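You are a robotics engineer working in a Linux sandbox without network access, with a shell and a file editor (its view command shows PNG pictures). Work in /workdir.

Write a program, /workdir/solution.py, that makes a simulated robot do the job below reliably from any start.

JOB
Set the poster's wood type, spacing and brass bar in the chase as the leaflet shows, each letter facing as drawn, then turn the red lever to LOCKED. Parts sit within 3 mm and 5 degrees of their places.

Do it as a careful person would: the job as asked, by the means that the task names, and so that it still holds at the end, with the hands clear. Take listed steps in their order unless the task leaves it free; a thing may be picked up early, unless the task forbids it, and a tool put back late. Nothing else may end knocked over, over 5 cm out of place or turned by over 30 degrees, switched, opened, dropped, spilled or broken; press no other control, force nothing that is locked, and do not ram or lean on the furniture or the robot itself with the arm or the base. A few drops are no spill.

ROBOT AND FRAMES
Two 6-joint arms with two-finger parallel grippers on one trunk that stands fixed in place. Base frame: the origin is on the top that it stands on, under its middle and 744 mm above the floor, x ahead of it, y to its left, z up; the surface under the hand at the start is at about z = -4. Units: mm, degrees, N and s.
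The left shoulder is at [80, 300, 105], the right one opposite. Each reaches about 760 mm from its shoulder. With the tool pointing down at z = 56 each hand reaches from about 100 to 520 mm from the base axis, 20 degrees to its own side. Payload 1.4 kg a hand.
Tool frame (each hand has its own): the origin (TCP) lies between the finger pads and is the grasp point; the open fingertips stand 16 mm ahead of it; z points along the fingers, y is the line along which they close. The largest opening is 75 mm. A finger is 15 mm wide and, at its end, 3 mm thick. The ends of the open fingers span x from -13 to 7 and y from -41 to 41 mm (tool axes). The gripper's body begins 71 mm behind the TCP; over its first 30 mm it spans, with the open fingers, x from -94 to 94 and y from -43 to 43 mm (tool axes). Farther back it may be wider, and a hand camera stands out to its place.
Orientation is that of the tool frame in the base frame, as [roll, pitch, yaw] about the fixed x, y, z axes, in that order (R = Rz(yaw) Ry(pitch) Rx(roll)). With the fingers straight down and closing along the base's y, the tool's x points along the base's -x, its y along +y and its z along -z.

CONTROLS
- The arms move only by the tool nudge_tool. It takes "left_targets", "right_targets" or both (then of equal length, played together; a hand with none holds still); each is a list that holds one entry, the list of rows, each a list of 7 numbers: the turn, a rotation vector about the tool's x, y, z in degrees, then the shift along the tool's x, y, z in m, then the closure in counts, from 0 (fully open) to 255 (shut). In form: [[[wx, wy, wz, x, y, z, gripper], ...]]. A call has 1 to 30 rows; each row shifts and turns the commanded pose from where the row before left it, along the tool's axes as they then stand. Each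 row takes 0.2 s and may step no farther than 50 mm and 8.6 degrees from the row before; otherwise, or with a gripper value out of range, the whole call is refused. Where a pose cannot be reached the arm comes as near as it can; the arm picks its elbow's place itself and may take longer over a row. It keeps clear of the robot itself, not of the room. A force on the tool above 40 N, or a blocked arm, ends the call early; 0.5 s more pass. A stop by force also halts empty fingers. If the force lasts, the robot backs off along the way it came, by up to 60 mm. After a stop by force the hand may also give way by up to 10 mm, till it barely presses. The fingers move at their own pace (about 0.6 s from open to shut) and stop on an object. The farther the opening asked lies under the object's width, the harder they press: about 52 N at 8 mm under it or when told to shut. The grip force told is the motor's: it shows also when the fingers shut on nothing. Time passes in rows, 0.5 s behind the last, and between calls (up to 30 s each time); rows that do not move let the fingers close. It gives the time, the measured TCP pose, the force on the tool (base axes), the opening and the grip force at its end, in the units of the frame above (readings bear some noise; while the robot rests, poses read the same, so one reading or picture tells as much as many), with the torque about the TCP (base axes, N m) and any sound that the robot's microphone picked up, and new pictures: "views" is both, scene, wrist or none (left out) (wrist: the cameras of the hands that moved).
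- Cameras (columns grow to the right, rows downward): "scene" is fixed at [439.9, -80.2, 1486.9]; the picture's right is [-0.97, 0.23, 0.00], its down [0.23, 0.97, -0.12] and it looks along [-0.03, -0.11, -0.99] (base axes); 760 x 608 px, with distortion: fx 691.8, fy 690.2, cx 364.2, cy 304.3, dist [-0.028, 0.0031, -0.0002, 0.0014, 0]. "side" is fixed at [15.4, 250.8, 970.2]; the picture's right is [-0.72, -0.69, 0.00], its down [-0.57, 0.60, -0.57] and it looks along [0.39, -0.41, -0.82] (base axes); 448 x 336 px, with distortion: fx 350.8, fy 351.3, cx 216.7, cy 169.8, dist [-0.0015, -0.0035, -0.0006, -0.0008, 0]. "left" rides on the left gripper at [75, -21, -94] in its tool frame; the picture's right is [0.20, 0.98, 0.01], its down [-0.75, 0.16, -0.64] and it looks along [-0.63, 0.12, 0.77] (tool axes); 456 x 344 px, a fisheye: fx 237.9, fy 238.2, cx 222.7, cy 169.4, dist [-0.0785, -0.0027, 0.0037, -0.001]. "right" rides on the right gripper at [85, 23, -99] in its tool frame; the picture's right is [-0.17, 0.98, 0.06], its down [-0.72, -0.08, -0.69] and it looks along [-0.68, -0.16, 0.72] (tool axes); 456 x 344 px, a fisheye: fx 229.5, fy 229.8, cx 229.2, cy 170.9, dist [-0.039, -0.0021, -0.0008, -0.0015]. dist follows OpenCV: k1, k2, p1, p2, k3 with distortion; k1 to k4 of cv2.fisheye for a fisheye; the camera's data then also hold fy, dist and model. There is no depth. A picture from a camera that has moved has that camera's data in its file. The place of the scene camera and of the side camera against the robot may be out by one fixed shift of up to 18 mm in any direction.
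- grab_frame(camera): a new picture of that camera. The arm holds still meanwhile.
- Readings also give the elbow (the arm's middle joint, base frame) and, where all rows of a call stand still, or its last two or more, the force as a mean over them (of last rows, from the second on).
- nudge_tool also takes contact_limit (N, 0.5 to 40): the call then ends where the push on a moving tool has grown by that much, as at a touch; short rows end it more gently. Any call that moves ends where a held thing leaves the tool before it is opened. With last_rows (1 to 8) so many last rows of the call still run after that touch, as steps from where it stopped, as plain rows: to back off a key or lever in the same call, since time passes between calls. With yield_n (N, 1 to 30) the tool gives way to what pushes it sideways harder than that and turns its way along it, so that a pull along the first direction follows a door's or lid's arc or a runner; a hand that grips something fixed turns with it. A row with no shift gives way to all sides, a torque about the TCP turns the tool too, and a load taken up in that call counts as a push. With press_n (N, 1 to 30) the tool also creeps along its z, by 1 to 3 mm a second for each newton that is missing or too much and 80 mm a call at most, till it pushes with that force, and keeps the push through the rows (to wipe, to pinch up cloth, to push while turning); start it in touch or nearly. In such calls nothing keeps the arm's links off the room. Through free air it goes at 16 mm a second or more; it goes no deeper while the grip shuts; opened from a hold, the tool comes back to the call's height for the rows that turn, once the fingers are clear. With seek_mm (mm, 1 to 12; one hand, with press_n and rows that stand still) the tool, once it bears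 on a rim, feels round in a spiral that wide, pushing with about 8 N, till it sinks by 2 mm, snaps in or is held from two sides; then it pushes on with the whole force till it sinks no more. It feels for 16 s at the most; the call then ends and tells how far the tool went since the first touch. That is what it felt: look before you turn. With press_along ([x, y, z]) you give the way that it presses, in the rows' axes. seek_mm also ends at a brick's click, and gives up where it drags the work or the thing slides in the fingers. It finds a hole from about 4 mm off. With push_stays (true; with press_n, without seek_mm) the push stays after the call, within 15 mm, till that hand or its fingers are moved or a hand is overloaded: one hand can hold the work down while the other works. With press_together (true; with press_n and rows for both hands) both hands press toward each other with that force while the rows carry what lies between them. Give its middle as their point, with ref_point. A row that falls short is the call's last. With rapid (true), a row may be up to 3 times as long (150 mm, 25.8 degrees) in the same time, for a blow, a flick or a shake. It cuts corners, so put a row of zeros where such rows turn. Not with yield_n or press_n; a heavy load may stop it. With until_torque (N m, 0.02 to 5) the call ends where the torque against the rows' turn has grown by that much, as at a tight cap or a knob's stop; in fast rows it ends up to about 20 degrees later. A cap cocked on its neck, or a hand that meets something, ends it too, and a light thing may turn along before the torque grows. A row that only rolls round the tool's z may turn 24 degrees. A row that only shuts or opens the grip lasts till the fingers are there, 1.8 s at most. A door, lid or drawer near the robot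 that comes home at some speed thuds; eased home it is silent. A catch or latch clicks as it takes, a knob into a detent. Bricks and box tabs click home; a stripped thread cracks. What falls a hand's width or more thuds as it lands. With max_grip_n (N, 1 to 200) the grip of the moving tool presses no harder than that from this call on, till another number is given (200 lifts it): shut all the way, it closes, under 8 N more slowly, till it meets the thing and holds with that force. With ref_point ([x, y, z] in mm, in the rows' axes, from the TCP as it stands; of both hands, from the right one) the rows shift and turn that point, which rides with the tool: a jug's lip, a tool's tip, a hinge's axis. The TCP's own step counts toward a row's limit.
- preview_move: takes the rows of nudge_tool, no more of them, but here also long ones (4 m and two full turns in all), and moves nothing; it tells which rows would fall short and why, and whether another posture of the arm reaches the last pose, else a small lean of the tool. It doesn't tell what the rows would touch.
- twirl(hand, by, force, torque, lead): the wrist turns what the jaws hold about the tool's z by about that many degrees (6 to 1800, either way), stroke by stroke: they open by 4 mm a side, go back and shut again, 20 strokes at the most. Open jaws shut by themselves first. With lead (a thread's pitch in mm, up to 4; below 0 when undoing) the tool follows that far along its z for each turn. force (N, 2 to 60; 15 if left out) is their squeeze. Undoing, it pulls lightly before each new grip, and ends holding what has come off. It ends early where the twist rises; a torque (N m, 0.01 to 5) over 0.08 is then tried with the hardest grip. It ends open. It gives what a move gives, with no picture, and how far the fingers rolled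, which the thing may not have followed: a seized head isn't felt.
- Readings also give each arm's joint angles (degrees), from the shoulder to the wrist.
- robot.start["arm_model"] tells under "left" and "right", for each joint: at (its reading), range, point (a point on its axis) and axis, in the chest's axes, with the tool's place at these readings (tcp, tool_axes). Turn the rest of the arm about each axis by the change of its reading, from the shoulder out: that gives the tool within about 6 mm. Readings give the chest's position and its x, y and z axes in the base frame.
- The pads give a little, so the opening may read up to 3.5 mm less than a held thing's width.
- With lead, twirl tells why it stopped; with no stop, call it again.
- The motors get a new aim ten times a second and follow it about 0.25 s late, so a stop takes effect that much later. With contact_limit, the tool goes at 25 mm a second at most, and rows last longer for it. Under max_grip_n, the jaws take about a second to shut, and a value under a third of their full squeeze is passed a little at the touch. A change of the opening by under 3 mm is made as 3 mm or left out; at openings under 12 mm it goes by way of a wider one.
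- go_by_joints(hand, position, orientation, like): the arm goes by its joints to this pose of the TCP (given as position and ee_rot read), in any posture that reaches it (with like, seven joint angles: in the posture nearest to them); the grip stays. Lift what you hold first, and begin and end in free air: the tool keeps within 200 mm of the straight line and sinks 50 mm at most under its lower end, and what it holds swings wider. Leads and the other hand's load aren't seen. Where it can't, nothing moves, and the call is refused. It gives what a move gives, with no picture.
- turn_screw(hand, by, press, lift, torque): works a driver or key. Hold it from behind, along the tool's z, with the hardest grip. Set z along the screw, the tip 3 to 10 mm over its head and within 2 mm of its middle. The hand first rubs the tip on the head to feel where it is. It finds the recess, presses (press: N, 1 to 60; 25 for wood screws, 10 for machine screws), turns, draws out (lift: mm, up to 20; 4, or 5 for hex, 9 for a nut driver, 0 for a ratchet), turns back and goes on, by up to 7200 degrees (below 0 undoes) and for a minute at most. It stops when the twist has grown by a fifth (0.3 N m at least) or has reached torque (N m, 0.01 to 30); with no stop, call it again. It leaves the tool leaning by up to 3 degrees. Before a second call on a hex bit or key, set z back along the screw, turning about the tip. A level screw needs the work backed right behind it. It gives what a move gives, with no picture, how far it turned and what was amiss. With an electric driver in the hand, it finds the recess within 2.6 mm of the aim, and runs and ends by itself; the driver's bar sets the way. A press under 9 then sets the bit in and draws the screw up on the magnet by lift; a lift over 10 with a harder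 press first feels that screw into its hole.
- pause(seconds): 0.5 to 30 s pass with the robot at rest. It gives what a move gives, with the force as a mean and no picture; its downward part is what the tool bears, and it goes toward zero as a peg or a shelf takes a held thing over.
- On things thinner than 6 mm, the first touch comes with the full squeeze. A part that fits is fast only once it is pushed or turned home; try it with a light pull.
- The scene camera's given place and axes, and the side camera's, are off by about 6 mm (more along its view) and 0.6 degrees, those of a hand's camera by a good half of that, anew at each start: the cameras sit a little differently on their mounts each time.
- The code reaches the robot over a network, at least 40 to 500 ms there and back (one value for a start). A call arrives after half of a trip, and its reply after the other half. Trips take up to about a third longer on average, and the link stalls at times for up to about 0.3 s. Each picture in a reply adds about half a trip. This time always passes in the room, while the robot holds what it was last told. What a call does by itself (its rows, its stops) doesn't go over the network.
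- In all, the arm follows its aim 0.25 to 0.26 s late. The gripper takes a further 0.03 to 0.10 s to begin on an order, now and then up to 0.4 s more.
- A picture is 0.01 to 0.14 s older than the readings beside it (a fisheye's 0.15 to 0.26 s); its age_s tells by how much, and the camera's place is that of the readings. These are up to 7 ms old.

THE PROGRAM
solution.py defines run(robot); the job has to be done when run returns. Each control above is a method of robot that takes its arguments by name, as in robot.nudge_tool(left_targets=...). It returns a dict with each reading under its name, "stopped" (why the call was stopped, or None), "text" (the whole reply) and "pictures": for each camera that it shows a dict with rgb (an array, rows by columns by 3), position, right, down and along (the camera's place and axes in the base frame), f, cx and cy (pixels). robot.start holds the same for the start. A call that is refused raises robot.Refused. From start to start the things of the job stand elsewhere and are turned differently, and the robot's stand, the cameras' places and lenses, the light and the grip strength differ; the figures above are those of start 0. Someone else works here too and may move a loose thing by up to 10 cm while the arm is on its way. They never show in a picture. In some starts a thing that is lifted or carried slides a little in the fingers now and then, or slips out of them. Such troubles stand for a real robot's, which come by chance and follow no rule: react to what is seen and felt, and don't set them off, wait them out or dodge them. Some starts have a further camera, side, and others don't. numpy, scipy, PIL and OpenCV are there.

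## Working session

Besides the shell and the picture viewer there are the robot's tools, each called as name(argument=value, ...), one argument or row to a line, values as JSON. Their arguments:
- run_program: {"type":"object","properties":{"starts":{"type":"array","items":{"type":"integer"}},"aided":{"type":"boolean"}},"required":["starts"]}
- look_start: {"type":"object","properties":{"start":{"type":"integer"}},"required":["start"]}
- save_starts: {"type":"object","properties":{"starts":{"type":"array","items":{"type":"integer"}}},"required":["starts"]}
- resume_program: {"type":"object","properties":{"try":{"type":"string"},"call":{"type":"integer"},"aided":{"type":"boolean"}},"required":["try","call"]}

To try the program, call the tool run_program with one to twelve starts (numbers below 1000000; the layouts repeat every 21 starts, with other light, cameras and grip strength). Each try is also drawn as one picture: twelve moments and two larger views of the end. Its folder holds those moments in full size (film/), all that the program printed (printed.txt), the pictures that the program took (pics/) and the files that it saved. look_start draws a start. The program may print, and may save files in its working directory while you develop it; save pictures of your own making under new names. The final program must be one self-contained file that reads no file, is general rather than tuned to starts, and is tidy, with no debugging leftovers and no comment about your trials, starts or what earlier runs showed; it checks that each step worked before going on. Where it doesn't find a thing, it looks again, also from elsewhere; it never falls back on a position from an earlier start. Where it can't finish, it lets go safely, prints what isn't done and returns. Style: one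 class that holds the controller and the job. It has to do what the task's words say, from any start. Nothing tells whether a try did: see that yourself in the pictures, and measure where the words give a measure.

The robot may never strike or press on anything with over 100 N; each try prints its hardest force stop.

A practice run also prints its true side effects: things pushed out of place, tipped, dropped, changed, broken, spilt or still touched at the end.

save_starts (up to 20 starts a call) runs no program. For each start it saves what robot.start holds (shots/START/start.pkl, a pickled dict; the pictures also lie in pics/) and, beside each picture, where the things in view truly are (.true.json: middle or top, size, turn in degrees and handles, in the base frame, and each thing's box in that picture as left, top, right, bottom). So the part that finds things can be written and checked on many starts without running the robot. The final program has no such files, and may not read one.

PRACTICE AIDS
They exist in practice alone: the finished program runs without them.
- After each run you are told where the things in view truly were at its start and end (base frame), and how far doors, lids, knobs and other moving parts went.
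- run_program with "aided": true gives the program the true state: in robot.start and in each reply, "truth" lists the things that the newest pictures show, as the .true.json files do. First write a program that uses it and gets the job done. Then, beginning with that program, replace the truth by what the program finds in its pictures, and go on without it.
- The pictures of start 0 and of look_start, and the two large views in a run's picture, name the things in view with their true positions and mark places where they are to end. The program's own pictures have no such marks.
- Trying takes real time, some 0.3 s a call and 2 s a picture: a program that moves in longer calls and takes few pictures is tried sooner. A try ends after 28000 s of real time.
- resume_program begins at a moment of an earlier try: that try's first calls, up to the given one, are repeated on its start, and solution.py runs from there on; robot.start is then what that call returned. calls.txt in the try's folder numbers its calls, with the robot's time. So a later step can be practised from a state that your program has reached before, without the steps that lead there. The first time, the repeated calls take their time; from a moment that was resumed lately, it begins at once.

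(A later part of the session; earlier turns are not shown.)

```bash
cd /workdir && cat src/p5_class.py src/p9_tail.py
```

```text
class Typesetter:
    """Drives both arms and does the job. Poses are in the chase's frame: origin in the middle of its bed, x to
    its far wall, z up. A step that goes wrong raises RuntimeError and is tried again from what is then seen."""

    def __init__(self, robot):
        self.robot = robot
        self.reading = robot.start
        self.scale = 1.0
        self.scene = None
        self.table = np.zeros((0, 2), np.float32)
        self.cards = []
        self.loose = []
        self.slots = []
        self.locked = False
        self.random = np.random.default_rng(0)
        self.arms = [self.new_arm(hand) for hand in ('left', 'right')]

    # ---------------------------------------------------------------- arms

    def new_arm(self, hand):
        picture = self.reading['pictures'][hand]
        camera = axes_frame([picture[k] for k in ('right', 'down', 'along')], picture['position'])
        arm = Record(hand=hand, chain=make_chain(self.reading, hand), opening=WIDEST, load=None, parked=False,
                     errors=np.zeros(15), base=np.eye(4), fix=np.eye(4), sense=0.0, q=None, sightings=[], mounts=[])
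        self.read(arm)
        self.forget_aim(arm)
        arm.given_mount = arm.mount = inv(arm.aim) @ camera
        return arm

    def read(self, arm):
        R = Rotation.from_euler('xyz', self.reading[arm.hand + '_ee_rot'], degrees=True).as_matrix()
        joints = np.radians(self.reading[arm.hand + '_joint angles'])[JOINTS]
        q = inverse(arm.chain, frame(R, self.reading[arm.hand + '_position']), joints)
        q = joints if q is None else q
        if arm.q is not None:
            arm.sense = np.clip(arm.sense + (q[0] - arm.q[0]) / PLAY, -1, 1)
        arm.q, arm.width = q, self.reading[arm.hand + '_gripper_width']

    @staticmethod
    def forget_aim(arm):
        arm.aim, arm.goal, arm.lead, arm.bias = forward(arm.chain, arm.q), arm.q, np.zeros(6), np.zeros(6)

    @staticmethod
    def corrections(arm, errors, sense):
        """Where the arm truly stands, and what to add to its joint readings."""
        foot = shift(*arm.chain.point[0])
        return arm.base @ foot @ twist(errors[:6]) @ inv(foot), np.r_[sense * (errors[6] - PLAY), errors[7:12]]

    def posture(self, arm, q):
        """The true pose of the tool and the joints' places at these readings."""
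        stand, offsets = self.corrections(arm, arm.errors, arm.sense)
        tool, joints, _ = links(arm.chain, q + offsets)
        return arm.fix @ stand @ tool, apply(arm.fix @ stand, joints)

    def tool(self, arm):
        return self.posture(arm, arm.q)[0]

    def solve(self, arm, tool, seed=None, margin=4 * DEG):
        """The readings at which the tool truly has that pose, or None."""
        stand, offsets = self.corrections(arm, arm.errors, arm.sense)
        q = inverse(arm.chain, inv(arm.fix @ stand) @ tool, seed)
        if q is None:
            return None
        q, (low, high) = q - offsets, arm.chain.range.T
        return q if (q > low + margin).all() and (q < high - margin).all() else None

    @staticmethod
    def rows(arm, poses):
        closure = int(np.clip(round(255 * (1 - arm.opening / WIDEST)), 0, 255))
        steps = [between(a, b) for a, b in zip([arm.aim] + poses, poses)]
        return {arm.hand + '_targets': [[(step[3:] / DEG).tolist() + (step[:3] / 1000).tolist() + [closure]
                                         for step in steps]]}

    def follow(self, arm, path, touching=False, views='none'):
        """Sends the arm through joint positions, one row each, aiming ahead by what the joints' friction takes."""
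        poses = []
        for q in path:
            arm.lead, arm.goal = np.clip(arm.lead + 10 * (q - arm.goal), -SLACK, SLACK), q
            last, pose = (poses or [arm.aim])[-1], forward(arm.chain, q + arm.lead + arm.bias)
            step = between(last, pose)
            n = int(max(norm(step[:3]) / 45, norm(step[3:]) / (8.3 * DEG))) + 1
            poses += [last @ twist(step * k / n) for k in range(1, n)] + [pose]
        while poses:
            batch, poses = poses[:30], poses[30:]
            self.reading = self.robot.nudge_tool(**self.rows(arm, batch), views='none' if poses else views)
            arm.aim = batch[-1]
            self.read(arm)
            if self.reading['stopped']:
                self.forget_aim(arm)
                raise RuntimeError(self.reading['stopped'])
        miss = arm.goal - arm.q
        if not touching:
            if np.abs(miss).max() > 6 * DEG:
                self.forget_aim(arm)
                raise RuntimeError(f'the {arm.hand} arm fell short')
            arm.bias, arm.goal = arm.bias + miss, arm.q

    def grip(self, arm, opening):
        arm.opening = opening
        self.follow(arm, [arm.goal] * 3, touching=True)

    def relax(self, arm):
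        """Takes the push off whatever the hand bears on."""
        arm.goal, arm.lead = arm.q, np.zeros(6)
        self.follow(arm, [arm.q], touching=True)

    def line(self, arm, *tools, pace=8, touching=False):
        """Moves the tool straight from pose to pose, by pace mm a row."""
        path = [arm.goal]
        for tool in tools:
            start = self.posture(arm, path[-1])[0]
            way = between(start, tool)
            n = int(max(norm(way[:3]), 120 * norm(way[3:])) / pace) + 1
            for k in range(1, n + 1):
                path.append(self.solve(arm, start @ twist(way * k / n), path[-1], margin=0.5 * DEG))
                if path[-1] is None:
                    raise RuntimeError(f'a pose is out of the {arm.hand} arm\'s reach')
        self.follow(arm, path[1:], touching)

    def settle(self, arm, tool, within=1.0):
        """Moves the tool to a pose in free air and corrects until it is there."""
        for _ in range(5):
            self.line(arm, tool)
            miss = between(tool, self.tool(arm))
            if norm(miss[:3]) < within and norm(miss[3:]) < 0.6 * DEG * within:
                return

    # ----------------------------------------------------------- clearance

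    def box(self, part):
        return part.pose, HALF[part.kind] * self.scale

    def parts(self, but=None):
        return [part for part in self.loose + [slot.part for slot in self.slots] if part and part is not but]

    def walls(self):
        boxes = []
        for side, normal in enumerate(NORMALS):
            away, length = np.roll(INNER, side)
            middle = (normal * (away + WALL / 2) + (0, 0, WALL_TOP / 2 - 1)) * self.scale
            half = np.array([WALL / 2, length + WALL, WALL_TOP / 2 + 1]) * self.scale
            boxes.append((shift(*middle) @ turn(z=side * 90 * DEG), half))
        return boxes

    def stands(self):
        """The robot's own fixed pieces: the low ones and the tall ones."""
        feet = [self.posture(arm, arm.q)[1][0, :2] for arm in self.arms]
        heading = turn(z=np.arctan2(*(feet[0] - feet[1])[::-1]) - np.pi / 2)
        *feet, middle = [shift(*foot, -BED * self.scale) @ heading for foot in feet + [np.mean(feet, 0)]]
        low = [(foot @ shift(z=3), np.array([37, 101, 3])) for foot in feet]
        tall = [(middle @ turn(y=-MAST_LEAN) @ shift(z=450), np.array([24, 24, 450]))]
        for spoke in (turn(z=k * 45 * DEG) for k in range(4)):
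            low.append((middle @ spoke @ shift(z=10), np.array([53, 22, 10])))
            tall += [(pose @ spoke @ shift(z=55), np.array([36, 15, 55])) for pose in feet + [middle]]
        return low, tall

    def low_things(self, but=None):
        return self.walls() + self.stands()[0] + [self.box(part) for part in self.parts(but)]

    def tall_things(self):
        return self.stands()[1] + [(pose @ shift(70), half + (70, 0, 0)) for pose, half in self.cards]

    def room(self, arm, q, things):
        """How far the arm with its load stays from tall things and from itself, and how low it comes."""
        tool, joints = self.posture(arm, q)
        camera, wrist = arm.mount[:3, 3], np.array(WRIST) + (0, 0, 30)
        hand = [(finger_points(WIDEST)[:, 1::2].reshape(-1, 3), 0), (np.linspace(camera, wrist, 6), 8), ([camera], 18),
                (list(itertools.product((-78, -44, -10), (-42, 0, 42), (-86,))), 17), ([wrist + (0, 0, 20)], 35)]
        if arm.load:
            hand.append((dense(box_corners((arm.load.seat, HALF[arm.load.kind] * self.scale)), 5), 0))
        balls = [(apply(tool, points), radius) for points, radius in hand]
        in_hand = sum(len(points) for points, _ in balls)
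        balls += [(np.linspace(joints[2], joints[3], 6), 40), (joints[4:], 40)]
        points = np.vstack([points for points, _ in balls])
        radii = np.concatenate([[radius] * len(points) for points, radius in balls])
        upper_arm = np.linspace(joints[1], joints[2], 12)
        own = norm(points[:in_hand, None] - upper_arm, axis=-1).min(1) - radii[:in_hand] - 38
        return min(own.min(), *((box_distance(points, box) - radii).min() for box in things)), (points[:, 2] - radii).min()

    def arc(self, arm, stops):
        """A path through joint positions on which the tool rides a little higher than at the stops."""
        path = []
        for a, b in zip(stops, stops[1:]):
            start, end = (forward(arm.chain, q)[:3, 3] for q in (a, b))
            n = int(max(norm(b - a) / (7 * DEG), norm(end - start) / 30)) + 1
            for t in np.arange(1, n) / n:
                q = a + (b - a) * t
                tool, points, axes = links(arm.chain, q)
                rise = np.cross(axes, tool[:3, 3] - points)[:, 2] * (0, 1, 1, 0, 0, 0)
                height = start[2] + (end[2] - start[2]) * t + min(12, 6 * n * min(t, 1 - t))
                path.append(q + rise * max(height - tool[2, 3], 0) / (rise @ rise))
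            path.append(b)
        return path

    def route(self, arm, goal, margin=20):
        """A clear path to the goal: direct, or by way of folded postures."""
        things = self.tall_things()
        ends = np.min([self.room(arm, q, things) for q in (arm.q, goal)], 0)
        need = np.minimum(ends - (1, 3), (margin, HOVER - 5))
        swing = np.array([1, 0, 0, 0, 0, 1])
        here, there = FOLDED + swing * arm.q, FOLDED + swing * goal
        detours = ([here + (there - here) * t + self.random.uniform(-1, 1, 6) * (0.5, 0.3, 0.3, 0.15, 0.3, 1)
                    for t in np.sort(self.random.uniform(size=1 + k % 2))] for k in range(300))
        for vias in itertools.chain([[], [there], [here], [here, there]], detours):
            path = self.arc(arm, [arm.q, *(np.clip(via, *(arm.chain.range + (0.1, -0.1)).T) for via in vias), goal])
            if all((self.room(arm, q, things) >= need).all() for q in path):
                return path
        raise RuntimeError(f'no clear way for the {arm.hand} arm')

    def travel(self, arm, tool, margin=20):
        """Takes the tool over the table to a pose, with the other arm out of the way."""
        for other in self.arms:
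            if other is not arm and not other.parked:
                self.park(other)
        arm.fix, arm.parked = np.eye(4), False
        goal = self.solve(arm, tool, margin=DEG)
        if goal is None:
            raise RuntimeError(f'a pose is out of the {arm.hand} arm\'s reach')
        self.follow(arm, self.route(arm, goal, margin))

    def park(self, arm, swing=120):
        """Swings the folded arm outward, off the table."""
        goal = FOLDED - (swing * DEG, 0, 0, 0, 0, 0)
        arm.fix = np.eye(4)
        if self.scene is None:
            self.follow(arm, self.arc(arm, [arm.q, np.r_[arm.q[0], goal[1:]], goal]))
        else:
            self.follow(arm, self.route(arm, goal))
        arm.parked = True

    # ------------------------------------------------------------- looking

    def look(self, arm):
        """A picture from the hand's camera with the hand itself, the robot's stands and the cards masked."""
        self.follow(arm, [arm.goal] * 2, views='wrist')
        camera = self.tool(arm) @ turn(*arm.errors[12:]) @ arm.mount
        view = make_view(self.reading['pictures'][arm.hand], camera, self.scale, 3)
        hand = np.zeros(view.gray.shape, np.uint8)
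        for finger in finger_points(arm.width):
            uv = project(view.lens, apply(inv(arm.mount), finger))
            cv2.fillConvexPoly(hand, cv2.convexHull(uv[:64].round().astype(np.int32)), 1)
            cv2.fillConvexPoly(hand, cv2.convexHull(uv[56:].round().astype(np.int32)), 1)
        body = (self.tool(arm) @ shift(-40, 0, -110), np.array([58, 70, 48]))
        view.hidden |= grow(hand, 2 if arm.mounts else 12)
        low, tall = self.stands()
        view = screened(view, [body] + self.cards + tall)
        spots = on_plane(view, np.indices(hand.shape).T[..., ::-1].transpose(1, 0, 2), 0)
        level(view, ~view.hidden & (norm(spots - camera[:3, 3], axis=-1) < 450))
        return view

    def sight_chase(self, arm, view):
        """Corrects the arm's pose by the chase's frame in the picture; tells whether that worked."""
        held = [(self.tool(arm) @ arm.load.seat, HALF[arm.load.kind] * self.scale + 3)] if arm.load else []
        clear = screened(view, [self.box(part) for part in self.parts()] + held)
        if len(arm.sightings) < 3:
            fit = fit_edges(clear, find_chase(clear, 90, 15), chase_edges, [20] * 3 + [0.08] * 3, (20, 12, 8, 4, 3, 2))
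        else:
            fit = fit_edges(clear, rescaled(view.pose, 1 / self.scale), chase_edges, [3] * 3 + [0.01] * 3, (10, 5, 3, 2))
        if fit.hits < 60 or fit.share < 0.6:
            return False
        spread = np.linalg.inv(fit.info + 1e-6 * np.eye(6)) + np.diag(np.square([0.4] * 3 + [0.12 * DEG] * 3))
        arm.sightings.append((arm.q, arm.sense, fit.pose, np.linalg.cholesky(np.linalg.inv(spread)).T))
        camera = rescaled(fit.pose, self.scale)
        arm.fix, view.pose = camera @ inv(view.pose) @ arm.fix, camera
        return True

    def calibrate(self, arm, scale_doubt):
        """Fits the arm's stand, joint errors and camera, and the work's scale, to its sightings of the chase."""
        sigma = np.r_[20, 20, 15, np.array([0.7, 0.7, 3, 0.1, 1.5, 1.5, 2.5, 2.5, 2.5, 0.3, 0.3, 0.3]) * DEG, scale_doubt]

        def misses(x):
            errors, scale = x[:-1] * sigma[:-1], self.scale + x[-1] * sigma[-1]
            rows = [x]
            for q, sense, seen, weight in arm.sightings:
                stand, offsets = self.corrections(arm, errors, sense)
                camera = stand @ forward(arm.chain, q + offsets) @ turn(*errors[12:]) @ arm.mount
                miss = weight @ between(seen, rescaled(camera, 1 / scale))
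                rows.append(miss / (1 + miss @ miss / 16) ** 0.25)
            return np.concatenate(rows)

        x = least_squares(misses, np.r_[arm.errors, 0] / sigma, method='lm', ftol=1e-5).x * sigma
        arm.errors, arm.fix = x[:-1], np.eye(4)
        self.scale += x[-1]

    def viewpoints(self, arm, count):
        """Safe poses, as unlike as can be, from which the hand's camera sees much of the chase."""
        things, lens, found = self.tall_things(), self.robot.start['pictures'][arm.hand], []
        outline = chase_edges(np.array([0, 0, 200]))[0] * self.scale
        for _ in range(20000):
            q = self.random.uniform((-60, -15, 20, 40, 65, -100), (90, 75, 120, 84, 115, 100)) * DEG
            tool = self.posture(arm, q)[0]
            camera = tool @ arm.mount
            if tool[2, 2] > -0.8 or not 140 < camera[2, 3] < 250 or norm(camera[:2, 3]) > 260:
                continue
            uv = project(lens, apply(inv(camera), outline)) - (lens['cx'], lens['cy'])
            sight = np.mean((norm(uv, axis=1) < 200) & (uv[:, 1] > -150) & (uv[:, 1] < 25))
            if sight > 0.5 and (np.array(self.room(arm, q, things)) > (45, 70)).all():
                found.append((sight - norm(camera[:3, 3]) / 600, q))
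        if not found:
            raise RuntimeError(f'the {arm.hand} hand cannot see the chase')
        pool = np.array([q for _, q in sorted(found, key=lambda f: -f[0])[:max(30, len(found) // 2)]])
        chosen = [pool[0]]
        while len(chosen) < count:
            apart = norm((pool[:, None] - chosen) * (2, 1, 1, 1, 1, 0.5), axis=-1).min(1)
            chosen.append(pool[apart.argmax()])
        return [self.posture(arm, q)[0] for q in chosen]

    def learn_arm(self, arm, scale_doubt):
        """Finds where the hand's camera sits against the fingers, and the arm against the chase."""
        for tool in self.viewpoints(arm, 12):
            if len(arm.sightings) == 7:
                break
            try:
                self.travel(arm, tool, margin=40)
            except RuntimeError:
                continue
            view = self.look(arm)
            whole = Record(**{**vars(view), 'hidden': np.zeros_like(view.hidden)})
            fit = fit_edges(whole, arm.given_mount, finger_edges, [3] * 3 + [0.006] * 3, (14, 10, 7, 5, 3, 2, 2))
            if fit.share > 0.6:
                arm.mounts.append(between(arm.given_mount, fit.pose))
                arm.mount = arm.given_mount @ twist(np.median(arm.mounts, 0))
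            if self.sight_chase(arm, view):
                self.calibrate(arm, scale_doubt if len(arm.sightings) > 3 else 1e-5)
        if len(arm.sightings) < 3:
            raise RuntimeError(f'the {arm.hand} hand\'s camera does not find the chase')

    def overhead(self, pose):
        view = make_view(self.robot.grab_frame(camera='scene')['pictures']['scene'], pose, self.scale, 0.5)
        level(view, box_outline(view, (np.eye(4), np.array([200, 400, 1])))[0])
        return view

    def find_workplace(self):
        """Finds the chase and the cards from above, with the arms swung out of the picture."""
        picture = self.robot.start['pictures']['scene']
        camera = axes_frame([picture[k] for k in ('right', 'down', 'along')], picture['position'])
        for swing in (120, 90, 140):
            for arm in self.arms:
                self.park(arm, swing)
            view = self.overhead(shift(-330) @ camera)
            fit = fit_edges(view, find_chase(view, 500, 45), chase_edges, (20, 20, 40, 0.005, 0.005, 0.05), (6, 4, 3, 2, 2))
            if fit.share > 0.65:
                break
        else:
            raise RuntimeError('the chase is not in sight')
        self.scene, self.scale = fit.pose, camera[2, 3] / fit.pose[2, 3]
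        view.pose = rescaled(self.scene, self.scale)
        self.cards = find_cards(view)
        for arm in self.arms:
            arm.base = view.pose @ inv(camera)
        self.arms.sort(key=lambda arm: norm(self.posture(arm, arm.q)[1][0]))
        for arm, scale_doubt in zip(self.arms, (0.02, 0.002)):
            self.learn_arm(arm, scale_doubt)

    def take_in(self, view, near=None):
        """Brings the list of loose parts up to date with a picture, all of it or within a box."""
        spots = on_plane(view, np.indices(view.gray.shape).T[..., ::-1].transpose(1, 0, 2), 8)
        region = self.on_table(spots) > 15
        if near:
            region &= box_distance(spots, near) < 0
        inside = (np.abs(spots[..., :2]) < INNER * self.scale).all(-1)
        lever = (shift(*PIVOT * self.scale) @ turn(z=OPEN) @ shift(11 * self.scale), np.array([29, 19, 19]) * self.scale)
        known = self.walls() + [lever] + [self.box(slot.part) for slot in self.slots if slot.part]
        view, kept = screened(view, known + self.stands()[0]), []
        for part in self.loose:
            shape = box_outline(view, self.box(part))[0]
            if (shape & region & ~view.hidden).sum() <= (0.05 if near else 0.7) * shape.sum():
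                kept.append(part)
                continue
            fit = fit_part(view, part.kind, part.pose, (6, 6, view.doubt, 0.01, 0.01, 0.1))
            if plausible(fit) and fit.misfit < 0.2:
                part.pose = fit.pose if near else part.pose
                kept.append(part)
            elif (shape & ~view.hidden).sum() < 0.7 * shape.sum():
                kept.append(part)
        for area, floor in ((region & ~inside, -BED * self.scale), (region & inside, 0)):
            for fit in find_parts(screened(view, [self.box(part) for part in kept]), area, floor):
                kept = [part for part in kept if box_distance(fit.pose[:3, 3], self.box(part)) > 3]
                kept.append(Record(kind=fit.kind, pose=fit.pose, rivals=fit.rivals, failed=[]))
        self.loose = kept

    def on_table(self, points):
        """How far points lie within the table's outline."""
        side = np.roll(self.table, -1, 0) - self.table
        inward = np.c_[-side[:, 1], side[:, 0]] / norm(side, axis=1)[:, None]
        return (points[..., :2] @ inward.T - (self.table * inward).sum(1)).min(-1)

    def survey(self, swing=120):
        """Looks over the whole table from above."""
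        robot = []
        for arm in sorted(self.arms, key=lambda arm: arm.parked):
            self.park(arm, swing)
            tool, joints = self.posture(arm, arm.q)
            robot += [(shift(*point), np.full(3, 36)) for point in dense(np.vstack([joints[1:], tool[:3, 3]]), 5)[:-4]]
        view = self.overhead(rescaled(self.scene, self.scale))
        if not len(self.table):
            self.cards = find_cards(view)
        view = screened(view, self.cards + robot + self.stands()[1])
        bare = (norm(blur(view.image - 1, 1) @ TONES, axis=-1) < 0.2) & ~view.hidden
        _, labels, sizes, _ = cv2.connectedComponentsWithStats((~grow(~bare, 3)).astype(np.uint8))
        top = on_plane(view, np.argwhere(labels == 1 + sizes[1:, -1].argmax())[:, ::-1], 0)[:, :2]
        self.table = cv2.convexHull(np.vstack([self.table, top]).astype(np.float32))[:, 0]
        self.take_in(view)


def run(robot):
    Typesetter(robot).run()
```

```bash
cd /workdir && cat src/p2_edges.py src/p3_cards.py src/p4_parts.py
```

```text
# ------------------------------------------------- dark edges: chase, fingers


def find_edges(view, T, P, along, outward, reach):
    """The dark-to-light edges near the projected points: pixels, normals, found, in sight."""
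    u = project(view.lens, apply(T, P))
    t = project(view.lens, apply(T, P + 0.1 * along)) - u
    t /= norm(t, axis=1)[:, None] + 1e-12
    n = np.c_[-t[:, 1], t[:, 0]]
    n *= np.sign((n * (project(view.lens, apply(T, P + 0.1 * outward)) - u)).sum(1))[:, None]
    s = np.arange(-reach - 4, reach + 4.01, 0.5)
    line = u[:, None] + n[:, None] * s[None, :, None]
    profile = sum(sample(view.gray, line + k * t[:, None]) for k in (-1, 0, 1)) / 3
    hidden = maximum_filter1d(sample(view.hidden.astype(np.float32), line, 1) > 0, 11, axis=1)
    slope = 2 * gaussian_filter1d(profile, 1.6, axis=1, order=1)
    score = np.where(hidden | (np.roll(profile, 6, axis=1) > 0.5), 0, slope)
    score[:, :7] = score[:, -7:] = 0
    i, row = np.clip(score.argmax(1), 1, len(s) - 2), np.arange(len(u))
    a, b, c = slope[row, i - 1], slope[row, i], slope[row, i + 1]
    offset = s[i] + 0.25 * (a - c) / np.minimum(a - 2 * b + c, -1e-9)
    in_sight = ~hidden[:, len(s) // 2]
    found = in_sight & (score[row, i] > 0.035) & (b >= a) & (b >= c)
    return u + n * np.where(found, offset + EDGE_BIAS, 0)[:, None], n, found, in_sight


def pose_jacobian(lens, T, P):
    """Pixels of a thing's points, and how they go with its shift and turn in its own axes."""
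    Q = apply(T, P)
    u = project(lens, Q)
    A = np.stack([(project(lens, Q + 0.01 * T[:3, k]) - u) / 0.01 for k in range(3)], -1)
    return u, np.concatenate([A, np.cross(P[:, None], A)], -1)


def fit_edges(view, camera, edges, sigma, reaches):
    """Refines a camera's pose against a dark thing; sigma is the doubt in it, in the camera's axes."""
    x, prior, to_camera = np.zeros(6), np.diag(1 / np.square(sigma)), inv(camera)
    for reach in reaches:
        P, along, outward = edges((camera @ inv(twist(x)))[:3, 3])
        P, along, outward = apply(to_camera, P), along @ camera[:3, :3], outward @ camera[:3, :3]
        seen, n, found, in_sight = find_edges(view, twist(x), P, along, outward, reach)
        for spread in (reach / 2, reach / 4, reach / 6, reach / 6):
            u, J = pose_jacobian(view.lens, twist(x), P)
            J, miss = np.einsum('ni,nij->nj', n, J), ((u - seen) * n).sum(1)
            weight = found / (spread ** 2 + miss ** 2)
            info = J.T @ (J * weight[:, None])
            x -= np.linalg.solve(info + prior, J.T @ (weight * miss) + prior @ x)
    hits = (found & (np.abs(miss) < 0.7)).sum()
    return Record(pose=camera @ inv(twist(x)), info=info, hits=hits, share=hits / max(in_sight.sum(), 1))


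def chase_edges(eye):
    """Points on the inner and outer outline of the chase's frame as the eye sees it, in units."""
    P, along, outward = [], [], []
    for side, outer in itertools.product(range(4), (0, 1)):
        n, t, sense = NORMALS[side], NORMALS[(side + 1) % 4], 2 * outer - 1
        away, length = np.roll(INNER + outer * WALL, side)
        face_shows = (eye @ n - away) * sense > 0
        for k in np.linspace(-0.9, 0.9, int(length / 2.5)):
            labelled = side == 2 and abs(k) > 0.22 and not face_shows
            if not labelled:
                P.append(n * away + t * length * k + [0, 0, WALL_FOOT * outer if face_shows else WALL_TOP])
                along.append(t)
                outward.append(n * sense)
    return np.array(P), np.array(along), np.array(outward)


def top_view(view, image, z, half, step, border=0):
    """The image as it lies on a level plane round the origin; rows run along x."""
    grid = np.stack(np.meshgrid(*[np.arange(-h, h + step / 2, step) for h in half], indexing='ij'), -1)
    return sample(image, pixels(view, at_height(grid, z)), border), grid


def find_chase(view, span, swing):
    """The camera's rough pose, in units, against the dark frame that fits best round the origin."""
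    step, best = 4, (-1, None, None)
    gray = np.where(view.hidden, 0.6, np.minimum(view.gray, 0.8)).astype(np.float32)
    gray, grid = top_view(view, gray, 10, (span + 160,) * 2, step, 0.6)
    within = (np.abs(grid).max(-1) <= span).astype(np.uint8)
    local = np.stack(np.meshgrid(*[np.arange(-50, 51) * step] * 2, indexing='ij'), -1)
    for scale, yaw in itertools.product(np.arange(0.85, 1.3, 0.04), np.arange(-swing, swing + 1, 3) * DEG):
        depth = (np.abs(local @ turn(z=yaw)[:2, :2]) / scale - INNER).max(-1)
        wall, bed, round_it = (depth > 0) & (depth < WALL), depth < -3, np.abs(depth - WALL - 9) < 6
        pattern = bed / bed.sum() / 2 + round_it / round_it.sum() / 2 - wall / wall.sum()
        _, score, _, (column, row) = cv2.minMaxLoc(cv2.filter2D(gray, -1, pattern), within)
        if score > best[0]:
            best = (score, shift(*grid[row, column], 10 - WALL_TOP * scale) @ turn(z=yaw), scale)
    return rescaled(inv(best[1]) @ view.pose, 1 / best[2])


def finger_edges(_eye):
    """Points on the outline of the fully open fingers as the hand's camera sees it."""
    lines = [((7.27, 1.98, 13.7), (7.29, 6.67, -12.77), np.linspace(0.08, 0.92, 10), (0, 1, 0)),
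             ((7.29, 6.67, -12.77), (7.36, 18.79, -42), np.linspace(0.08, 0.85, 12), (0, 1, 0)),
             ((-1.9, -0.78, 15.53), (-15.61, -0.76, 0.39), np.linspace(0.25, 0.8, 4), (0, -1, 0)),
             ((-15.61, -0.76, 0.39), (-56.81, 2, -45), np.linspace(0.05, 0.9, 16), (0, -1, 0)),
             ((7.27, 0, 13.7), (7.27, 1.98, 13.7), (0.3, 0.5), (0, 0, 1))]
    one = np.array([(a + t * np.subtract(b, a) + (0, WIDEST / 2, 0), np.subtract(b, a) / 10, outward)
                    for a, b, shares, outward in lines for t in shares])
    return np.concatenate([one, one * (1, -1, 1)]).transpose(1, 0, 2)


def finger_points(opening):
    """Points on the surface of each finger."""
    z = np.array([15.5, 12, 8, 4, 0, -4, -8, -13, -20, -30, -43, -57, -71])
    back, thick = (np.interp(-z, -FINGER[:, 0], FINGER[:, k]) for k in (1, 2))
    one = np.array([(x, opening / 2 + y, z[i]) for i in range(len(z))
                    for x in np.linspace(back[i], FINGER_FRONT, 4) for y in (0, thick[i])])
    return np.array([one, one * (1, -1, 1)])


def find_cards(view):
    """The leaning cards in an overhead view, as boxes."""
    step = 6
    gray = np.where(view.hidden, 0.65, np.clip(blur(view.gray, 1), 0.45, 0.8)).astype(np.float32)
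    rise, across = np.meshgrid(np.arange(-24, 372, step), np.arange(-900, 900, step), indexing='ij')
    plane = np.stack([0 * rise, across, rise], -1)
    patterns = []
    for (k, (width, height, patches)), size in itertools.product(enumerate(CARDS), np.arange(0.76, 1.13, 0.04)):
        middle = int(size * width / 2 / step)
        a, b = np.meshgrid(np.arange(-middle, middle + 1) * step / size, rise[rise[:, 0] < size * height, 0] / size)
        dark = np.any([(np.abs(a - x) < w / 2) & (np.abs(b - y) < h / 2) for x, y, w, h in patches], 0)
        patterns.append((k, middle, np.array([3, size * width / 2, size * height / 2]), blur(~dark, 0.7)))
    best = {}
    for x, yaw in itertools.product(range(40, 360, 7), np.arange(-24, 25, 3) * DEG):
        foot = turn(z=yaw) @ shift(x) @ turn(y=CARD_LEAN)
        face = sample(gray, pixels(view, apply(foot, plane)), 0.65)
        for k, middle, half, pattern in patterns:
            score = cv2.matchTemplate(face[:len(pattern)], pattern, cv2.TM_CCOEFF_NORMED)[0]
            if score.max() > best.get(k, [0.4])[0]:
                best[k] = (score.max(), (foot @ shift(0, across[0, score.argmax() + middle], half[2]), half))
    return [box for _, box in best.values()]


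def box_corners(box):
    pose, half = box
    return apply(pose, np.vstack([at_height(CORNERS, -1), at_height(CORNERS, 1)]) * half)


# ------------------------------------------------------- parts in pictures


def make_view(picture, pose, scale, doubt):
    """A picture with its camera's pose; doubt is how far heights in it may be out."""
    rgb = picture['rgb'].astype(np.float32)
    grid = np.stack(np.meshgrid(np.arange(rgb.shape[1]), np.arange(rgb.shape[0])), -1)
    rim = (norm(grid - (picture['cx'], picture['cy']), axis=-1) > 0.96 * picture['f']) & (picture['model'] == 'fisheye')
    return Record(lens=picture, pose=pose, scale=scale, doubt=doubt, rgb=rgb, gray=rgb.mean(2), hidden=rim,
                  rays=rays(picture, grid))


def level(view, table):
    """Makes the view's colours relative to the bare table, which is the lighter half of the given pixels."""
    colours = view.rgb[table]
    low, high = np.percentile(colours.sum(1), (55, 90))
    rgb = view.rgb / np.median(colours[(colours.sum(1) >= low) & (colours.sum(1) <= high)], 0)
    small = cv2.resize(rgb, None, fx=0.25, fy=0.25, interpolation=cv2.INTER_AREA)
    free = cv2.resize(view.hidden.astype(np.float32), small.shape[1::-1], interpolation=cv2.INTER_AREA) == 0
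    white = np.ones_like(small)
    for tolerance, dimmest, width in ((0.15, 0.55, 12), (0.09, 0.7, 6), (0.06, 0.8, 4)):
        light, warmth, tint = np.moveaxis(small / white @ TONES, -1, 0)
        bare = free & (np.hypot(warmth, tint) < tolerance) & (light > dimmest) & (light < 2 - dimmest)
        white = (blur(small * bare[..., None], width) + 0.01 * white) / (blur(bare, width)[..., None] + 0.01)
    view.gray, view.image = rgb.mean(2), rgb / cv2.resize(white, rgb.shape[1::-1])


@functools.lru_cache(maxsize=None)
def faces(kind, sides):
    """A part's faces from back to front: labels 1 to 3 by their axis, 4 and 5 for the flank and face of the glyph."""
    low, high = -HALF[kind], HALF[kind] - [0, 0, RELIEF * (kind in GLYPH)]
    body = []
    for axis in np.flatnonzero(sides):
        corners = np.roll(at_height(CORNERS, sides[axis]), axis + 1, axis=1)
        body.append((int(axis) + 1, [dense(np.where(corners > 0, high, low), 12 if kind in STRIPS else 3)]))
    glyph = [(label, [dense(at_height(ring, high[2] + RELIEF * rise), 2) for ring in GLYPH[kind]])
             for label, rise in ((4, 0), (4, 0.5), (5, 1)) if kind in GLYPH]
    ordered = body + glyph if sides[2] > 0 else glyph + body
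    ends = iter(np.cumsum([len(ring) for _, rings in ordered for ring in rings]))
    spans = [(label, [np.s_[end - len(ring):end] for ring, end in zip(rings, ends)]) for label, rings in ordered]
    return np.vstack([ring for _, rings in ordered for ring in rings]), spans


def render(kind, eye, to_pixels, shape, fine):
    """The share of each pixel that each of a part's five kinds of face covers."""
    points, spans = faces(kind, tuple(np.sign(eye) * (np.abs(eye) > HALF[kind])))
    uv = np.round(((np.clip(to_pixels(points), -3000, 3000) + 0.5) * fine - 0.5) * 16).astype(np.int32)
    labels = np.zeros((shape[0] * fine, shape[1] * fine), np.uint8)
    for label, rings in spans:
        cv2.fillPoly(labels, [uv[ring] for ring in rings], label, shift=4)
    return np.stack([cv2.resize(cv2.compare(labels, k, cv2.CMP_EQ), shape[::-1], interpolation=cv2.INTER_AREA)
                     for k in range(1, 6)], -1).astype(np.float32) / 255


def usual_colours(kind, pose, gleam=1):
    light = 0.55 + (gleam - 0.55) * np.abs(pose[2, [0, 1, 2, 2, 2]])
    return (np.array([COLOUR[kind]] * 3 + [INK] * 2) * light[:, None]).astype(np.float32)


def draw(view, kind, pose, softness):
    """The part as it would look there, in the colours that suit the picture best."""
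    T = rescaled(inv(view.pose) @ pose, 1 / view.scale)
    uv = project(view.lens, dense(box_corners((T, HALF[kind])), 4))
    pad = 7 + 4 * softness
    low, high = np.clip([uv.min(0) - pad, uv.max(0) + pad], 0, view.gray.shape[::-1]).astype(int)
    if (high - low).min() < 8:
        return None
    crop = np.s_[low[1]:high[1], low[0]:high[0]]
    seen, free = view.image[crop], ~view.hidden[crop]
    cover = blur(render(kind, inv(T)[:3, 3], lambda P: project(view.lens, apply(T, P)) - low, free.shape, 4), 0.8)
    body = cover.sum(2)
    use = free & (blur(body, 0.7 + softness) > 0.02)
    if (body * free).sum() < 15:
        return None
    outside = ((blur(body, 0.7) < 0.03) & free) + np.float32(1e-6)
    ground = blur(seen * outside[..., None], 2.5) / blur(outside, 2.5)[..., None]
    A, y = cover[use], (seen - (1 - body)[..., None] * ground)[use]
    weight, usual = np.ones((len(A), 1), np.float32), usual_colours(kind, pose)
    for _ in range(2):
        colours = np.linalg.solve(A.T @ (A * weight) + 0.5 * np.eye(5), A.T @ (y * weight) + 0.5 * usual)
        weight = 1 / (1 + ((A @ colours - y) ** 2).sum(1, keepdims=True) / 0.15 ** 2)
    drawn = cover @ colours.astype(np.float32) + (1 - body)[..., None] * ground
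    return Record(T=T, low=low, seen=seen, drawn=drawn, use=use, free=free, cover=cover, body=body, ground=ground,
                  colours=colours, usual=usual)


def fit_part(view, kind, guess, sigma, steps=(2, 1.5, 1, 0.7, 0.7, 0.7)):
    """Refines a part's pose on the picture; sigma is the doubt in the guess, in the part's axes."""
    x, prior, half = np.zeros(6), np.diag(1 / np.square(sigma)), HALF[kind]
    pose = guess
    for softness in steps:
        d = draw(view, kind, pose, softness)
        if d is None:
            return None
        error = blur((d.drawn - d.seen) * d.free[..., None], softness)[d.use]
        down, right = np.gradient(blur(d.drawn, softness), axis=(0, 1))
        eye = inv(d.T)[:3, 3]
        ray = rays(view.lens, np.argwhere(d.use)[:, ::-1] + d.low) @ d.T[:3, :3] + 1e-9
        a, b = (-half - eye) / ray, (half - eye) / ray
        depth = np.minimum(np.minimum(a, b).max(1), np.maximum(a, b).min(1))
        flow = pose_jacobian(view.lens, d.T, np.clip(eye + ray * depth[:, None], -half, half))[1]
        J = -(right[d.use][:, :, None] * flow[:, None, 0] + down[d.use][:, :, None] * flow[:, None, 1]).reshape(-1, 6)
        square = (error ** 2).sum(1)
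        weight = np.repeat(1 / (np.median(square) + square / 9 + 1e-5), 3) / (4 + 12 * softness ** 2)
        x -= np.linalg.solve(J.T @ (J * weight[:, None]) + prior, J.T @ (weight * error.ravel()) + prior @ x)
        pose = guess @ twist(np.r_[x[:3] * view.scale, x[3:]])
    return rate(view, kind, pose)


def rate(view, kind, pose):
    """How much of the picture the part explains (gain), and what share it leaves unexplained (misfit)."""
    d = draw(view, kind, pose, 0)
    if d is None:
        return None
    light = np.clip((d.colours * d.usual).sum(1) / (d.usual ** 2).sum(1), 0.5, 1.7)
    colours = (0.3 * d.colours + 0.7 * d.usual * light[:, None]).astype(np.float32)
    shade = np.clip(d.ground.mean(2, keepdims=True), 0.75, 1.1)
    drawn = d.cover @ colours + (1 - d.body)[..., None] * shade
    tones = STEEL_TONES if kind in SPACERS else TONES
    bare, left = ((blur((d.seen - other) * d.free[..., None], 0.8)[d.use] @ tones) ** 2 for other in (shade, drawn))
    return Record(kind=kind, pose=pose, gain=bare.sum() - 3 * left.sum(), misfit=left.sum() / bare.sum(),
                  hue_misfit=left[:, 1].sum() / bare[:, 1].sum(), shown=(d.body * d.free).sum() / d.body.sum(),
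                  light=light[np.abs(pose[2, :3]).argmax()], d=d)


def guesses(view, spot, reach, kinds):
    """For each kind and way round, the pose on the table that best matches the picture round the spot."""
    step, found = 1.8 * view.scale, []
    eye = view.pose[:3, 3]
    free = (~view.hidden).astype(np.float32)
    image = blur(view.image - 1, max(0.3, 0.4 * step * view.lens['f'] / norm(eye - spot)))
    for kind in kinds:
        half, tones = HALF[kind] * view.scale, STEEL_TONES if kind in SPACERS else TONES
        top = spot[2] + 2 * half[2]
        n = int(norm(half[:2]) / step + 2 * half[2] * min(norm((eye - spot)[:2]) / (eye[2] - spot[2]), 1) / step) + 2
        m = int((reach + half[0] * (kind in STRIPS)) / step)
        grid = spot[:2] + step * np.stack(np.meshgrid(*[np.arange(-n - m, n + m + 1)] * 2), -1)
        uv = pixels(view, at_height(grid, top))
        seen, weight = sample(image, uv) @ tones, sample(free, uv)[..., None]
        layers = np.dstack([seen, np.ones_like(weight), (seen ** 2).sum(2)]) * weight

        def flatten(points):
            way = apply(pose, points * view.scale) - eye
            return (eye[:2] + way[:, :2] * ((top - eye[2]) / way[:, 2:]) - spot[:2]) / step + n

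        best = []
        for yaw in range(0, 180 if kind in EITHER_WAY else 360, 4 if kind in STRIPS else 12):
            pose = shift(*spot) @ shift(z=half[2]) @ turn(z=yaw * DEG)
            cover = blur(render(kind, apply(inv(pose), eye) / view.scale, flatten, (2 * n + 1,) * 2, 2), 0.7)
            body, gains = cover.sum(2), []
            for gleam in (0.65, 0.9, 1.2) if kind in METALS else (1,):
                drawn = cover @ (usual_colours(kind, pose, gleam) - 1) - (0.4 * blur(body, 3) * (1 - body))[..., None]
                drawn = drawn @ tones
                pattern = np.dstack([4 * drawn, -2 * (drawn ** 2).sum(2), -body])
                gains.append(cv2.matchTemplate(layers, pattern, cv2.TM_CCORR))
            _, gain, _, (column, row) = cv2.minMaxLoc(np.max(gains, 0))
            best.append((gain, kind, shift(*(grid[row + n, column + n] - spot[:2])) @ pose))
        peaks = maximum_filter1d([gain for gain, _, _ in best], 5, mode='wrap')
        found += [guess for guess, peak in zip(best, peaks) if guess[0] == peak]
    return sorted(found, key=lambda g: -g[0])


def identify(view, spot, reach, kinds):
    """The best fitting parts round a spot on the table, best first."""
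    rough = guesses(view, spot, reach, kinds)
    rough = [g for g in rough[:8] if g[0] > rough[0][0] - 0.3 * abs(rough[0][0])]
    fits = [fit_part(view, kind, pose, (6, 6, view.doubt, 0.01, 0.01, 0.2)) for _, kind, pose in rough]
    return sorted(filter(None, fits), key=lambda fit: -fit.gain)


def box_outline(view, box):
    """Mask of the pixels whose rays meet a box, and how far off they meet it."""
    pose, half = box
    depth = np.full(view.gray.shape, np.inf, np.float32)
    uv = pixels(view, dense(box_corners(box)[[0, 1, 2, 3, 0, 4, 5, 6, 7, 4]], 8))
    low, high = np.clip([uv.min(0) - 2, uv.max(0) + 3], 0, depth.shape[::-1]).astype(int)
    crop = np.s_[low[1]:high[1], low[0]:high[0]]
    T = inv(pose) @ view.pose
    ray = view.rays[crop] @ T[:3, :3].T + 1e-9
    a, b = (-half - T[:3, 3]) / ray, (half - T[:3, 3]) / ray
    near, far = np.minimum(a, b).max(-1), np.maximum(a, b).min(-1)
    depth[crop] = np.where((near < far) & (far > 0), near, np.inf)
    return np.isfinite(depth), depth


def screened(view, others, own=None):
    """The view with other things hidden, except where they lie behind the box own."""
    mine = np.inf if own is None else box_outline(view, own)[1]
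    covered = np.zeros_like(view.hidden)
    for box in others:
        covered |= box_outline(view, box)[1] < mine
    return Record(**{**vars(view), 'hidden': view.hidden | grow(covered, 1)})


def plausible(fit):
    return (fit is not None and fit.shown > 0.3 and fit.misfit < 0.3 and fit.hue_misfit < 0.5
            and (fit.light > 0.56 or fit.kind not in SPACERS))


def find_parts(view, region, floor):
    """The parts that lie on the plane z = floor within a region of the picture."""
    light, warmth, _ = np.moveaxis(blur(view.image, 2) @ TONES, -1, 0)
    parts = []
    for strength, kinds in ((warmth / 0.12, (*GLYPH, *STRIPS)), (-warmth / 0.06 * (light > 0.45), SPACERS)):
        strength = strength * (region & ~grow(view.hidden, 3))
        for _ in range(40):
            _, peak, _, seed = cv2.minMaxLoc(strength)
            if peak < 1:
                break
            spot = on_plane(view, seed, floor + 12)
            strength[grow(box_outline(view, (shift(*spot), 12))[0], 1)] = 0
            fits = identify(view, at_height(spot[:2], floor), 28, kinds)
            if DEBUG: DEBUG.append((seed, peak, fits))
            if fits and plausible(fits[0]):
                fits[0].rivals = {fit.kind for fit in fits if fit.gain > 0.8 * fits[0].gain}
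                parts.append(fits[0])
                view = screened(view, [(fits[0].pose, HALF[fits[0].kind] * view.scale)])
                strength[grow(view.hidden, 3)] = 0
    return parts
```

```bash
cd /workdir && cat dev.py x1.py lib.py util.py b10.py build.sh; ls; ls runs; ls runs/007_start0 runs/007_start0/pics | head -60
```

```text
# ===================== development hooks (not part of the final program)
import pickle, time, traceback
DEBUG = None
np.set_printoptions(suppress=True, linewidth=200, precision=2)
LOG = open('log.txt', 'w'); VIEWS = []; CALLS = []
def say(*a): print(len(CALLS), *a, file=LOG, flush=True)
def P(T): return '(%.1f %.1f %.1f y%.1f t%.1f)' % (*T[:3, 3], yaw_of(T) / DEG, np.arccos(min(abs(T[2, 2]), 1)) / DEG)
class Tap:
    def __init__(s, r): s.r = r; s.start = r.start; s.Refused = r.Refused; s.t = 0
    def __getattr__(s, n):
        def f(**k):
            t = time.time(); out = getattr(s.r, n)(**k); s.t += time.time() - t
            CALLS.append((n, k, out)); return out
        return f
def snapshot(s):
    return pickle.dumps({k: v for k, v in vars(s).items() if k not in ('robot', 'reading')})
_fe = fit_edges
def fit_edges(view, camera, edges, sigma, reaches):
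    f = _fe(view, camera, edges, sigma, reaches); d = between(camera, f.pose)
    say('   edges', edges.__name__, f.hits, '%.2f' % f.share, d[:3], d[3:] / DEG); return f
class Dev(Typesetter):
    def follow(s, arm, path, touching=False, views='none'):
        g = path[-1]
        try: super().follow(arm, path, touching, views)
        finally: say('      mv', arm.hand[0], len(path), 'T' if touching else '', P(s.tool(arm)), s.tool(arm)[:3, 3] - s.posture(arm, g)[0][:3, 3], 'dq', (arm.q - g) / DEG, 'bias', arm.bias / DEG, 'w', arm.width, s.reading[arm.hand + '_ft_force'], s.reading['stopped'] or '', *[l for l in s.reading['text'].split('\n') if not l.startswith(('left_', 'right_', 'chest', 't:', 'left joints', 'right joints', 'truth'))])
    def look(s, arm):
        v = super().look(arm); VIEWS.append((len(CALLS), arm.hand, snapshot(s))); say('  look', len(VIEWS) - 1, arm.hand); return v
    def overhead(s, pose):
        v = super().overhead(pose); VIEWS.append((len(CALLS), 'scene', snapshot(s))); say('  look', len(VIEWS) - 1, 'scene'); return v
    def calibrate(s, arm, d):
        super().calibrate(arm, d); say('  cal', arm.hand, len(arm.sightings), arm.errors[:3], arm.errors[3:] / DEG, '%.4f' % s.scale)
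    def take_in(s, view, *a, **k):
        old = list(s.loose); r = super().take_in(view, *a, **k)
        say('  take_in', len(s.loose), 'gone', *[p.kind + P(p.pose) for p in old if not any(p is o for o in s.loose)], 'new', *[p.kind + P(p.pose) for p in s.loose if not any(p is o for o in old)]); return r
def run(robot):
    t = time.time(); tap = Tap(robot); d = Dev(tap)
    try: job(d)
    except Exception: say(traceback.format_exc()); print(traceback.format_exc()[-600:])
    say('time %.0f in calls %.0f sim %s' % (time.time() - t, tap.t, d.reading['t']))
    for n, k, out in CALLS:
        for p in out.get('pictures', {}).values(): p['rgb'] = cv2.imencode('.png', p['rgb'])[1]
    pickle.dump((robot.start, CALLS, VIEWS), open('log.pkl', 'wb'))
def job(d): d.run()
def job(d):
    d.find_workplace(); d.survey()
    for arm in d.arms:
        n=0
        for p in list(d.loose):
            foot=d.posture(arm,arm.q)[1][0]; az=np.arctan2(*(p.pose[:3,3]-foot)[1::-1])
            yaw=az+wrap(yaw_of(p.pose)-az,np.pi); T=shift(*p.pose[:2,3],62)@turn(z=yaw)@turn(y=np.pi); q=d.solve(arm,T)
            if q is None or d.room(arm,q,d.tall_things())[0]<15 or (n>3 and p.kind in GLYPH): continue
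            say('PART',p.kind,P(p.pose)); d.travel(arm,T); d.settle(arm,T); d.look(arm); n+=1
        r=d.reading; r=d.robot.go_by_joints(hand=arm.hand,position=[float(x) for x in r[arm.hand+'_position']],orientation=[float(x) for x in r[arm.hand+'_ee_rot']])
        say('GO',r['t']-d.reading['t'],np.subtract(r[arm.hand+'_position'],d.reading[arm.hand+'_position'])); d.forget_aim(arm); d.reading=r; d.read(arm); d.park(arm); d.park(arm,100)
import glob
for _f in sorted(glob.glob('/workdir/src/p*.py')): exec(compile(open(_f).read(),_f,'exec'))
from util import load,sheet,up,gam,dots,text,pickle
np.set_printoptions(suppress=True,linewidth=200,precision=2)
SCALE={0:1.143,1:1.044,2:1.028,3:1.12,4:.982,5:1.029,6:1.143,7:1.081,8:.994,9:1.093,10:1.071}
DEBUG=[0]
def P(T): return '(%.1f %.1f %.1f y%.1f t%.1f)' % (*T[:3, 3], yaw_of(T) / DEG, np.arccos(min(abs(T[2, 2]), 1)) / DEG)
_R={}
def runlog(run):
    if run not in _R: _R.clear(); _R[run]=pickle.load(open(f'/workdir/runs/{run}/log.pkl','rb'))
    return _R[run]
def reply(run,n):
    out=dict(runlog(run)[1][n-1][2]); out['pictures']={k:{**p,'rgb':cv2.imdecode(p['rgb'],1)} for k,p in out.get('pictures',{}).items()}; return out
class Off(Typesetter):
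    def __init__(s): pass
    def follow(s,*a,**k): pass
    def park(s,*a,**k): pass
def state(run,i):
    """controller state at look i, its arm and the view (hand views only)"""
    start,C,V=runlog(run); n,hand,snap=V[i]; d=Off(); vars(d).update(pickle.loads(snap)); r=reply(run,n)
    d.robot=Record(start=start,grab_frame=lambda camera:r,preview_move=lambda **k:dict(text='')); d.reading=r
    if hand=='scene': return d,None,None
    arm=[a for a in d.arms if a.hand==hand][0]; return d,arm,d.look(arm)
def show(v,parts=(),s=1,hid=True):
    im=np.clip(v.image*190,0,255).astype(np.uint8)
    if hid: im[v.hidden]=im[v.hidden]*[.6,.8,.6]+[0,30,0]
    im=up(im,s) if s!=1 else im
    for p in parts:
        c=box_corners((p.pose,HALF[p.kind]*v.scale)); uv=(pixels(v,dense(c[4:],6))+.5)*s-.5
        cv2.polylines(im,[(uv*16).astype(np.int32)],True,(0,0,255),1,cv2.LINE_AA,4); text(im,p.kind[:3],uv.max(0),(255,0,0))
    return im
import pickle, numpy as np, cv2, glob
from PIL import Image
def load(n):
    return pickle.load(open(glob.glob(f'/workdir/runs/{n:03d}_*')[0]+'/log.pkl','rb'))
def sheet(ims,out,cols=3):
    h=max(i.shape[0] for i in ims);w=max(i.shape[1] for i in ims)
    W=np.zeros((h*((len(ims)+cols-1)//cols),w*cols,3),np.uint8)
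    for k,i in enumerate(ims):
        if i.ndim==2: i=np.dstack([i]*3)
        W[(k//cols)*h:(k//cols)*h+i.shape[0],(k%cols)*w:(k%cols)*w+i.shape[1]]=np.clip(i,0,255)
    Image.fromarray(W).save(out)
def up(im,s): return cv2.resize(im,None,fx=s,fy=s,interpolation=cv2.INTER_CUBIC)
def gam(im,g=0.6): return (255*(im/255.)**g).astype(np.uint8)
def dots(im,uv,s,col=(0,255,0),r=1):
    for p in np.asarray(uv).reshape(-1,2):
        if np.isfinite(p).all() and abs(p).max()<1e4: cv2.circle(im,(int(((p[0]+.5)*s-.5)*16),int(((p[1]+.5)*s-.5)*16)),int(r*16),col,-1,cv2.LINE_AA,4)
def text(im,t,p=(3,14),col=(255,255,0),sc=0.45): cv2.putText(im,str(t),(int(p[0]),int(p[1])),0,sc,col,1,cv2.LINE_AA); return im
from lib import *
ims=[]
for run in ('007_start5','007_start1','007_start2','007_start0'):
    del DEBUG[1:]
    i=[k for k,v in enumerate(runlog(run)[2]) if v[1]=='scene'][-1]; d,_,_=state(run,i); ti=d.take_in
    def t2(v):
        ti(v); im=show(screened(v,d.stands()[0]),d.loose); ims.append(top_view(v,im,5,(400,600),2.2)[0][::-1,::-1][50:]); d.v=v
    d.take_in=t2; d.survey(); seen=[]
    for seed,pk,f in DEBUG[1:]:
        if f and (f[0].kind in METALS or not plausible(f[0])) and not any(norm(np.subtract(seed,s))<25 for s in seen): seen.append(seed); print(run[-1],seed,'%.1f'%pk,f[0].kind,'%.2f %.2f'%(f[0].misfit,f[0].hue_misfit),f[0].d.colours[2],d.v.image[seed[1],seed[0]],plausible(f[0]))
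sheet(ims,'v/a.png',2)
#!/bin/bash
cd /workdir; cat src/p*.py dev.py "$@" > solution.py; python3 -m py_compile solution.py
__pycache__
a10.py
a11.py
a2.py
a3.py
a5.py
a9.py
b1.py
b10.py
b2.py
b3.py
b4.py
b5.py
b6.py
b7.py
b8.py
b9.py
build.sh
cal4.pkl
det.pkl
dev.py
e1.py
e2.py
e3.py
edge.py
exp_base.py
geo.py
lev.pkl
lib.py
mont.py
old
parts.py
pics
pv.pkl
runs
scenes.pkl
shots
solution.py
src
start0
util.py
v
x1.py
002_start0
004_start0
005_start0
006_start1
006_start10
006_start23
006_start28
006_start3
006_start42
006_start46
006_start5
006_start50
006_start6
006_start9
007_start0
007_start1
007_start2
007_start5
runs/007_start0:
calls.txt
film
film.png
log.pkl
log.txt
pics
printed.txt
solution.py

runs/007_start0/pics:
000_left.json
000_left.png
000_right.json
000_right.png
000_scene.json
000_scene.png
000_side.json
000_side.png
004_scene.json
004_scene.png
008_right.json
008_right.png
012_right.json
012_right.png
015_right.json
015_right.png
018_right.json
018_right.png
020_right.json
020_right.png
023_right.json
023_right.png
026_right.json
026_right.png
032_left.json
032_left.png
035_left.json
035_left.png
037_left.json
037_left.png
040_left.json
040_left.png
043_left.json
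043_left.png
046_left.json
046_left.png
048_left.json
048_left.png
053_scene.json
053_scene.png
061_right.json
061_right.png
065_right.json
065_right.png
072_right.json
072_right.png
075_right.json
075_right.png
083_right.json
```

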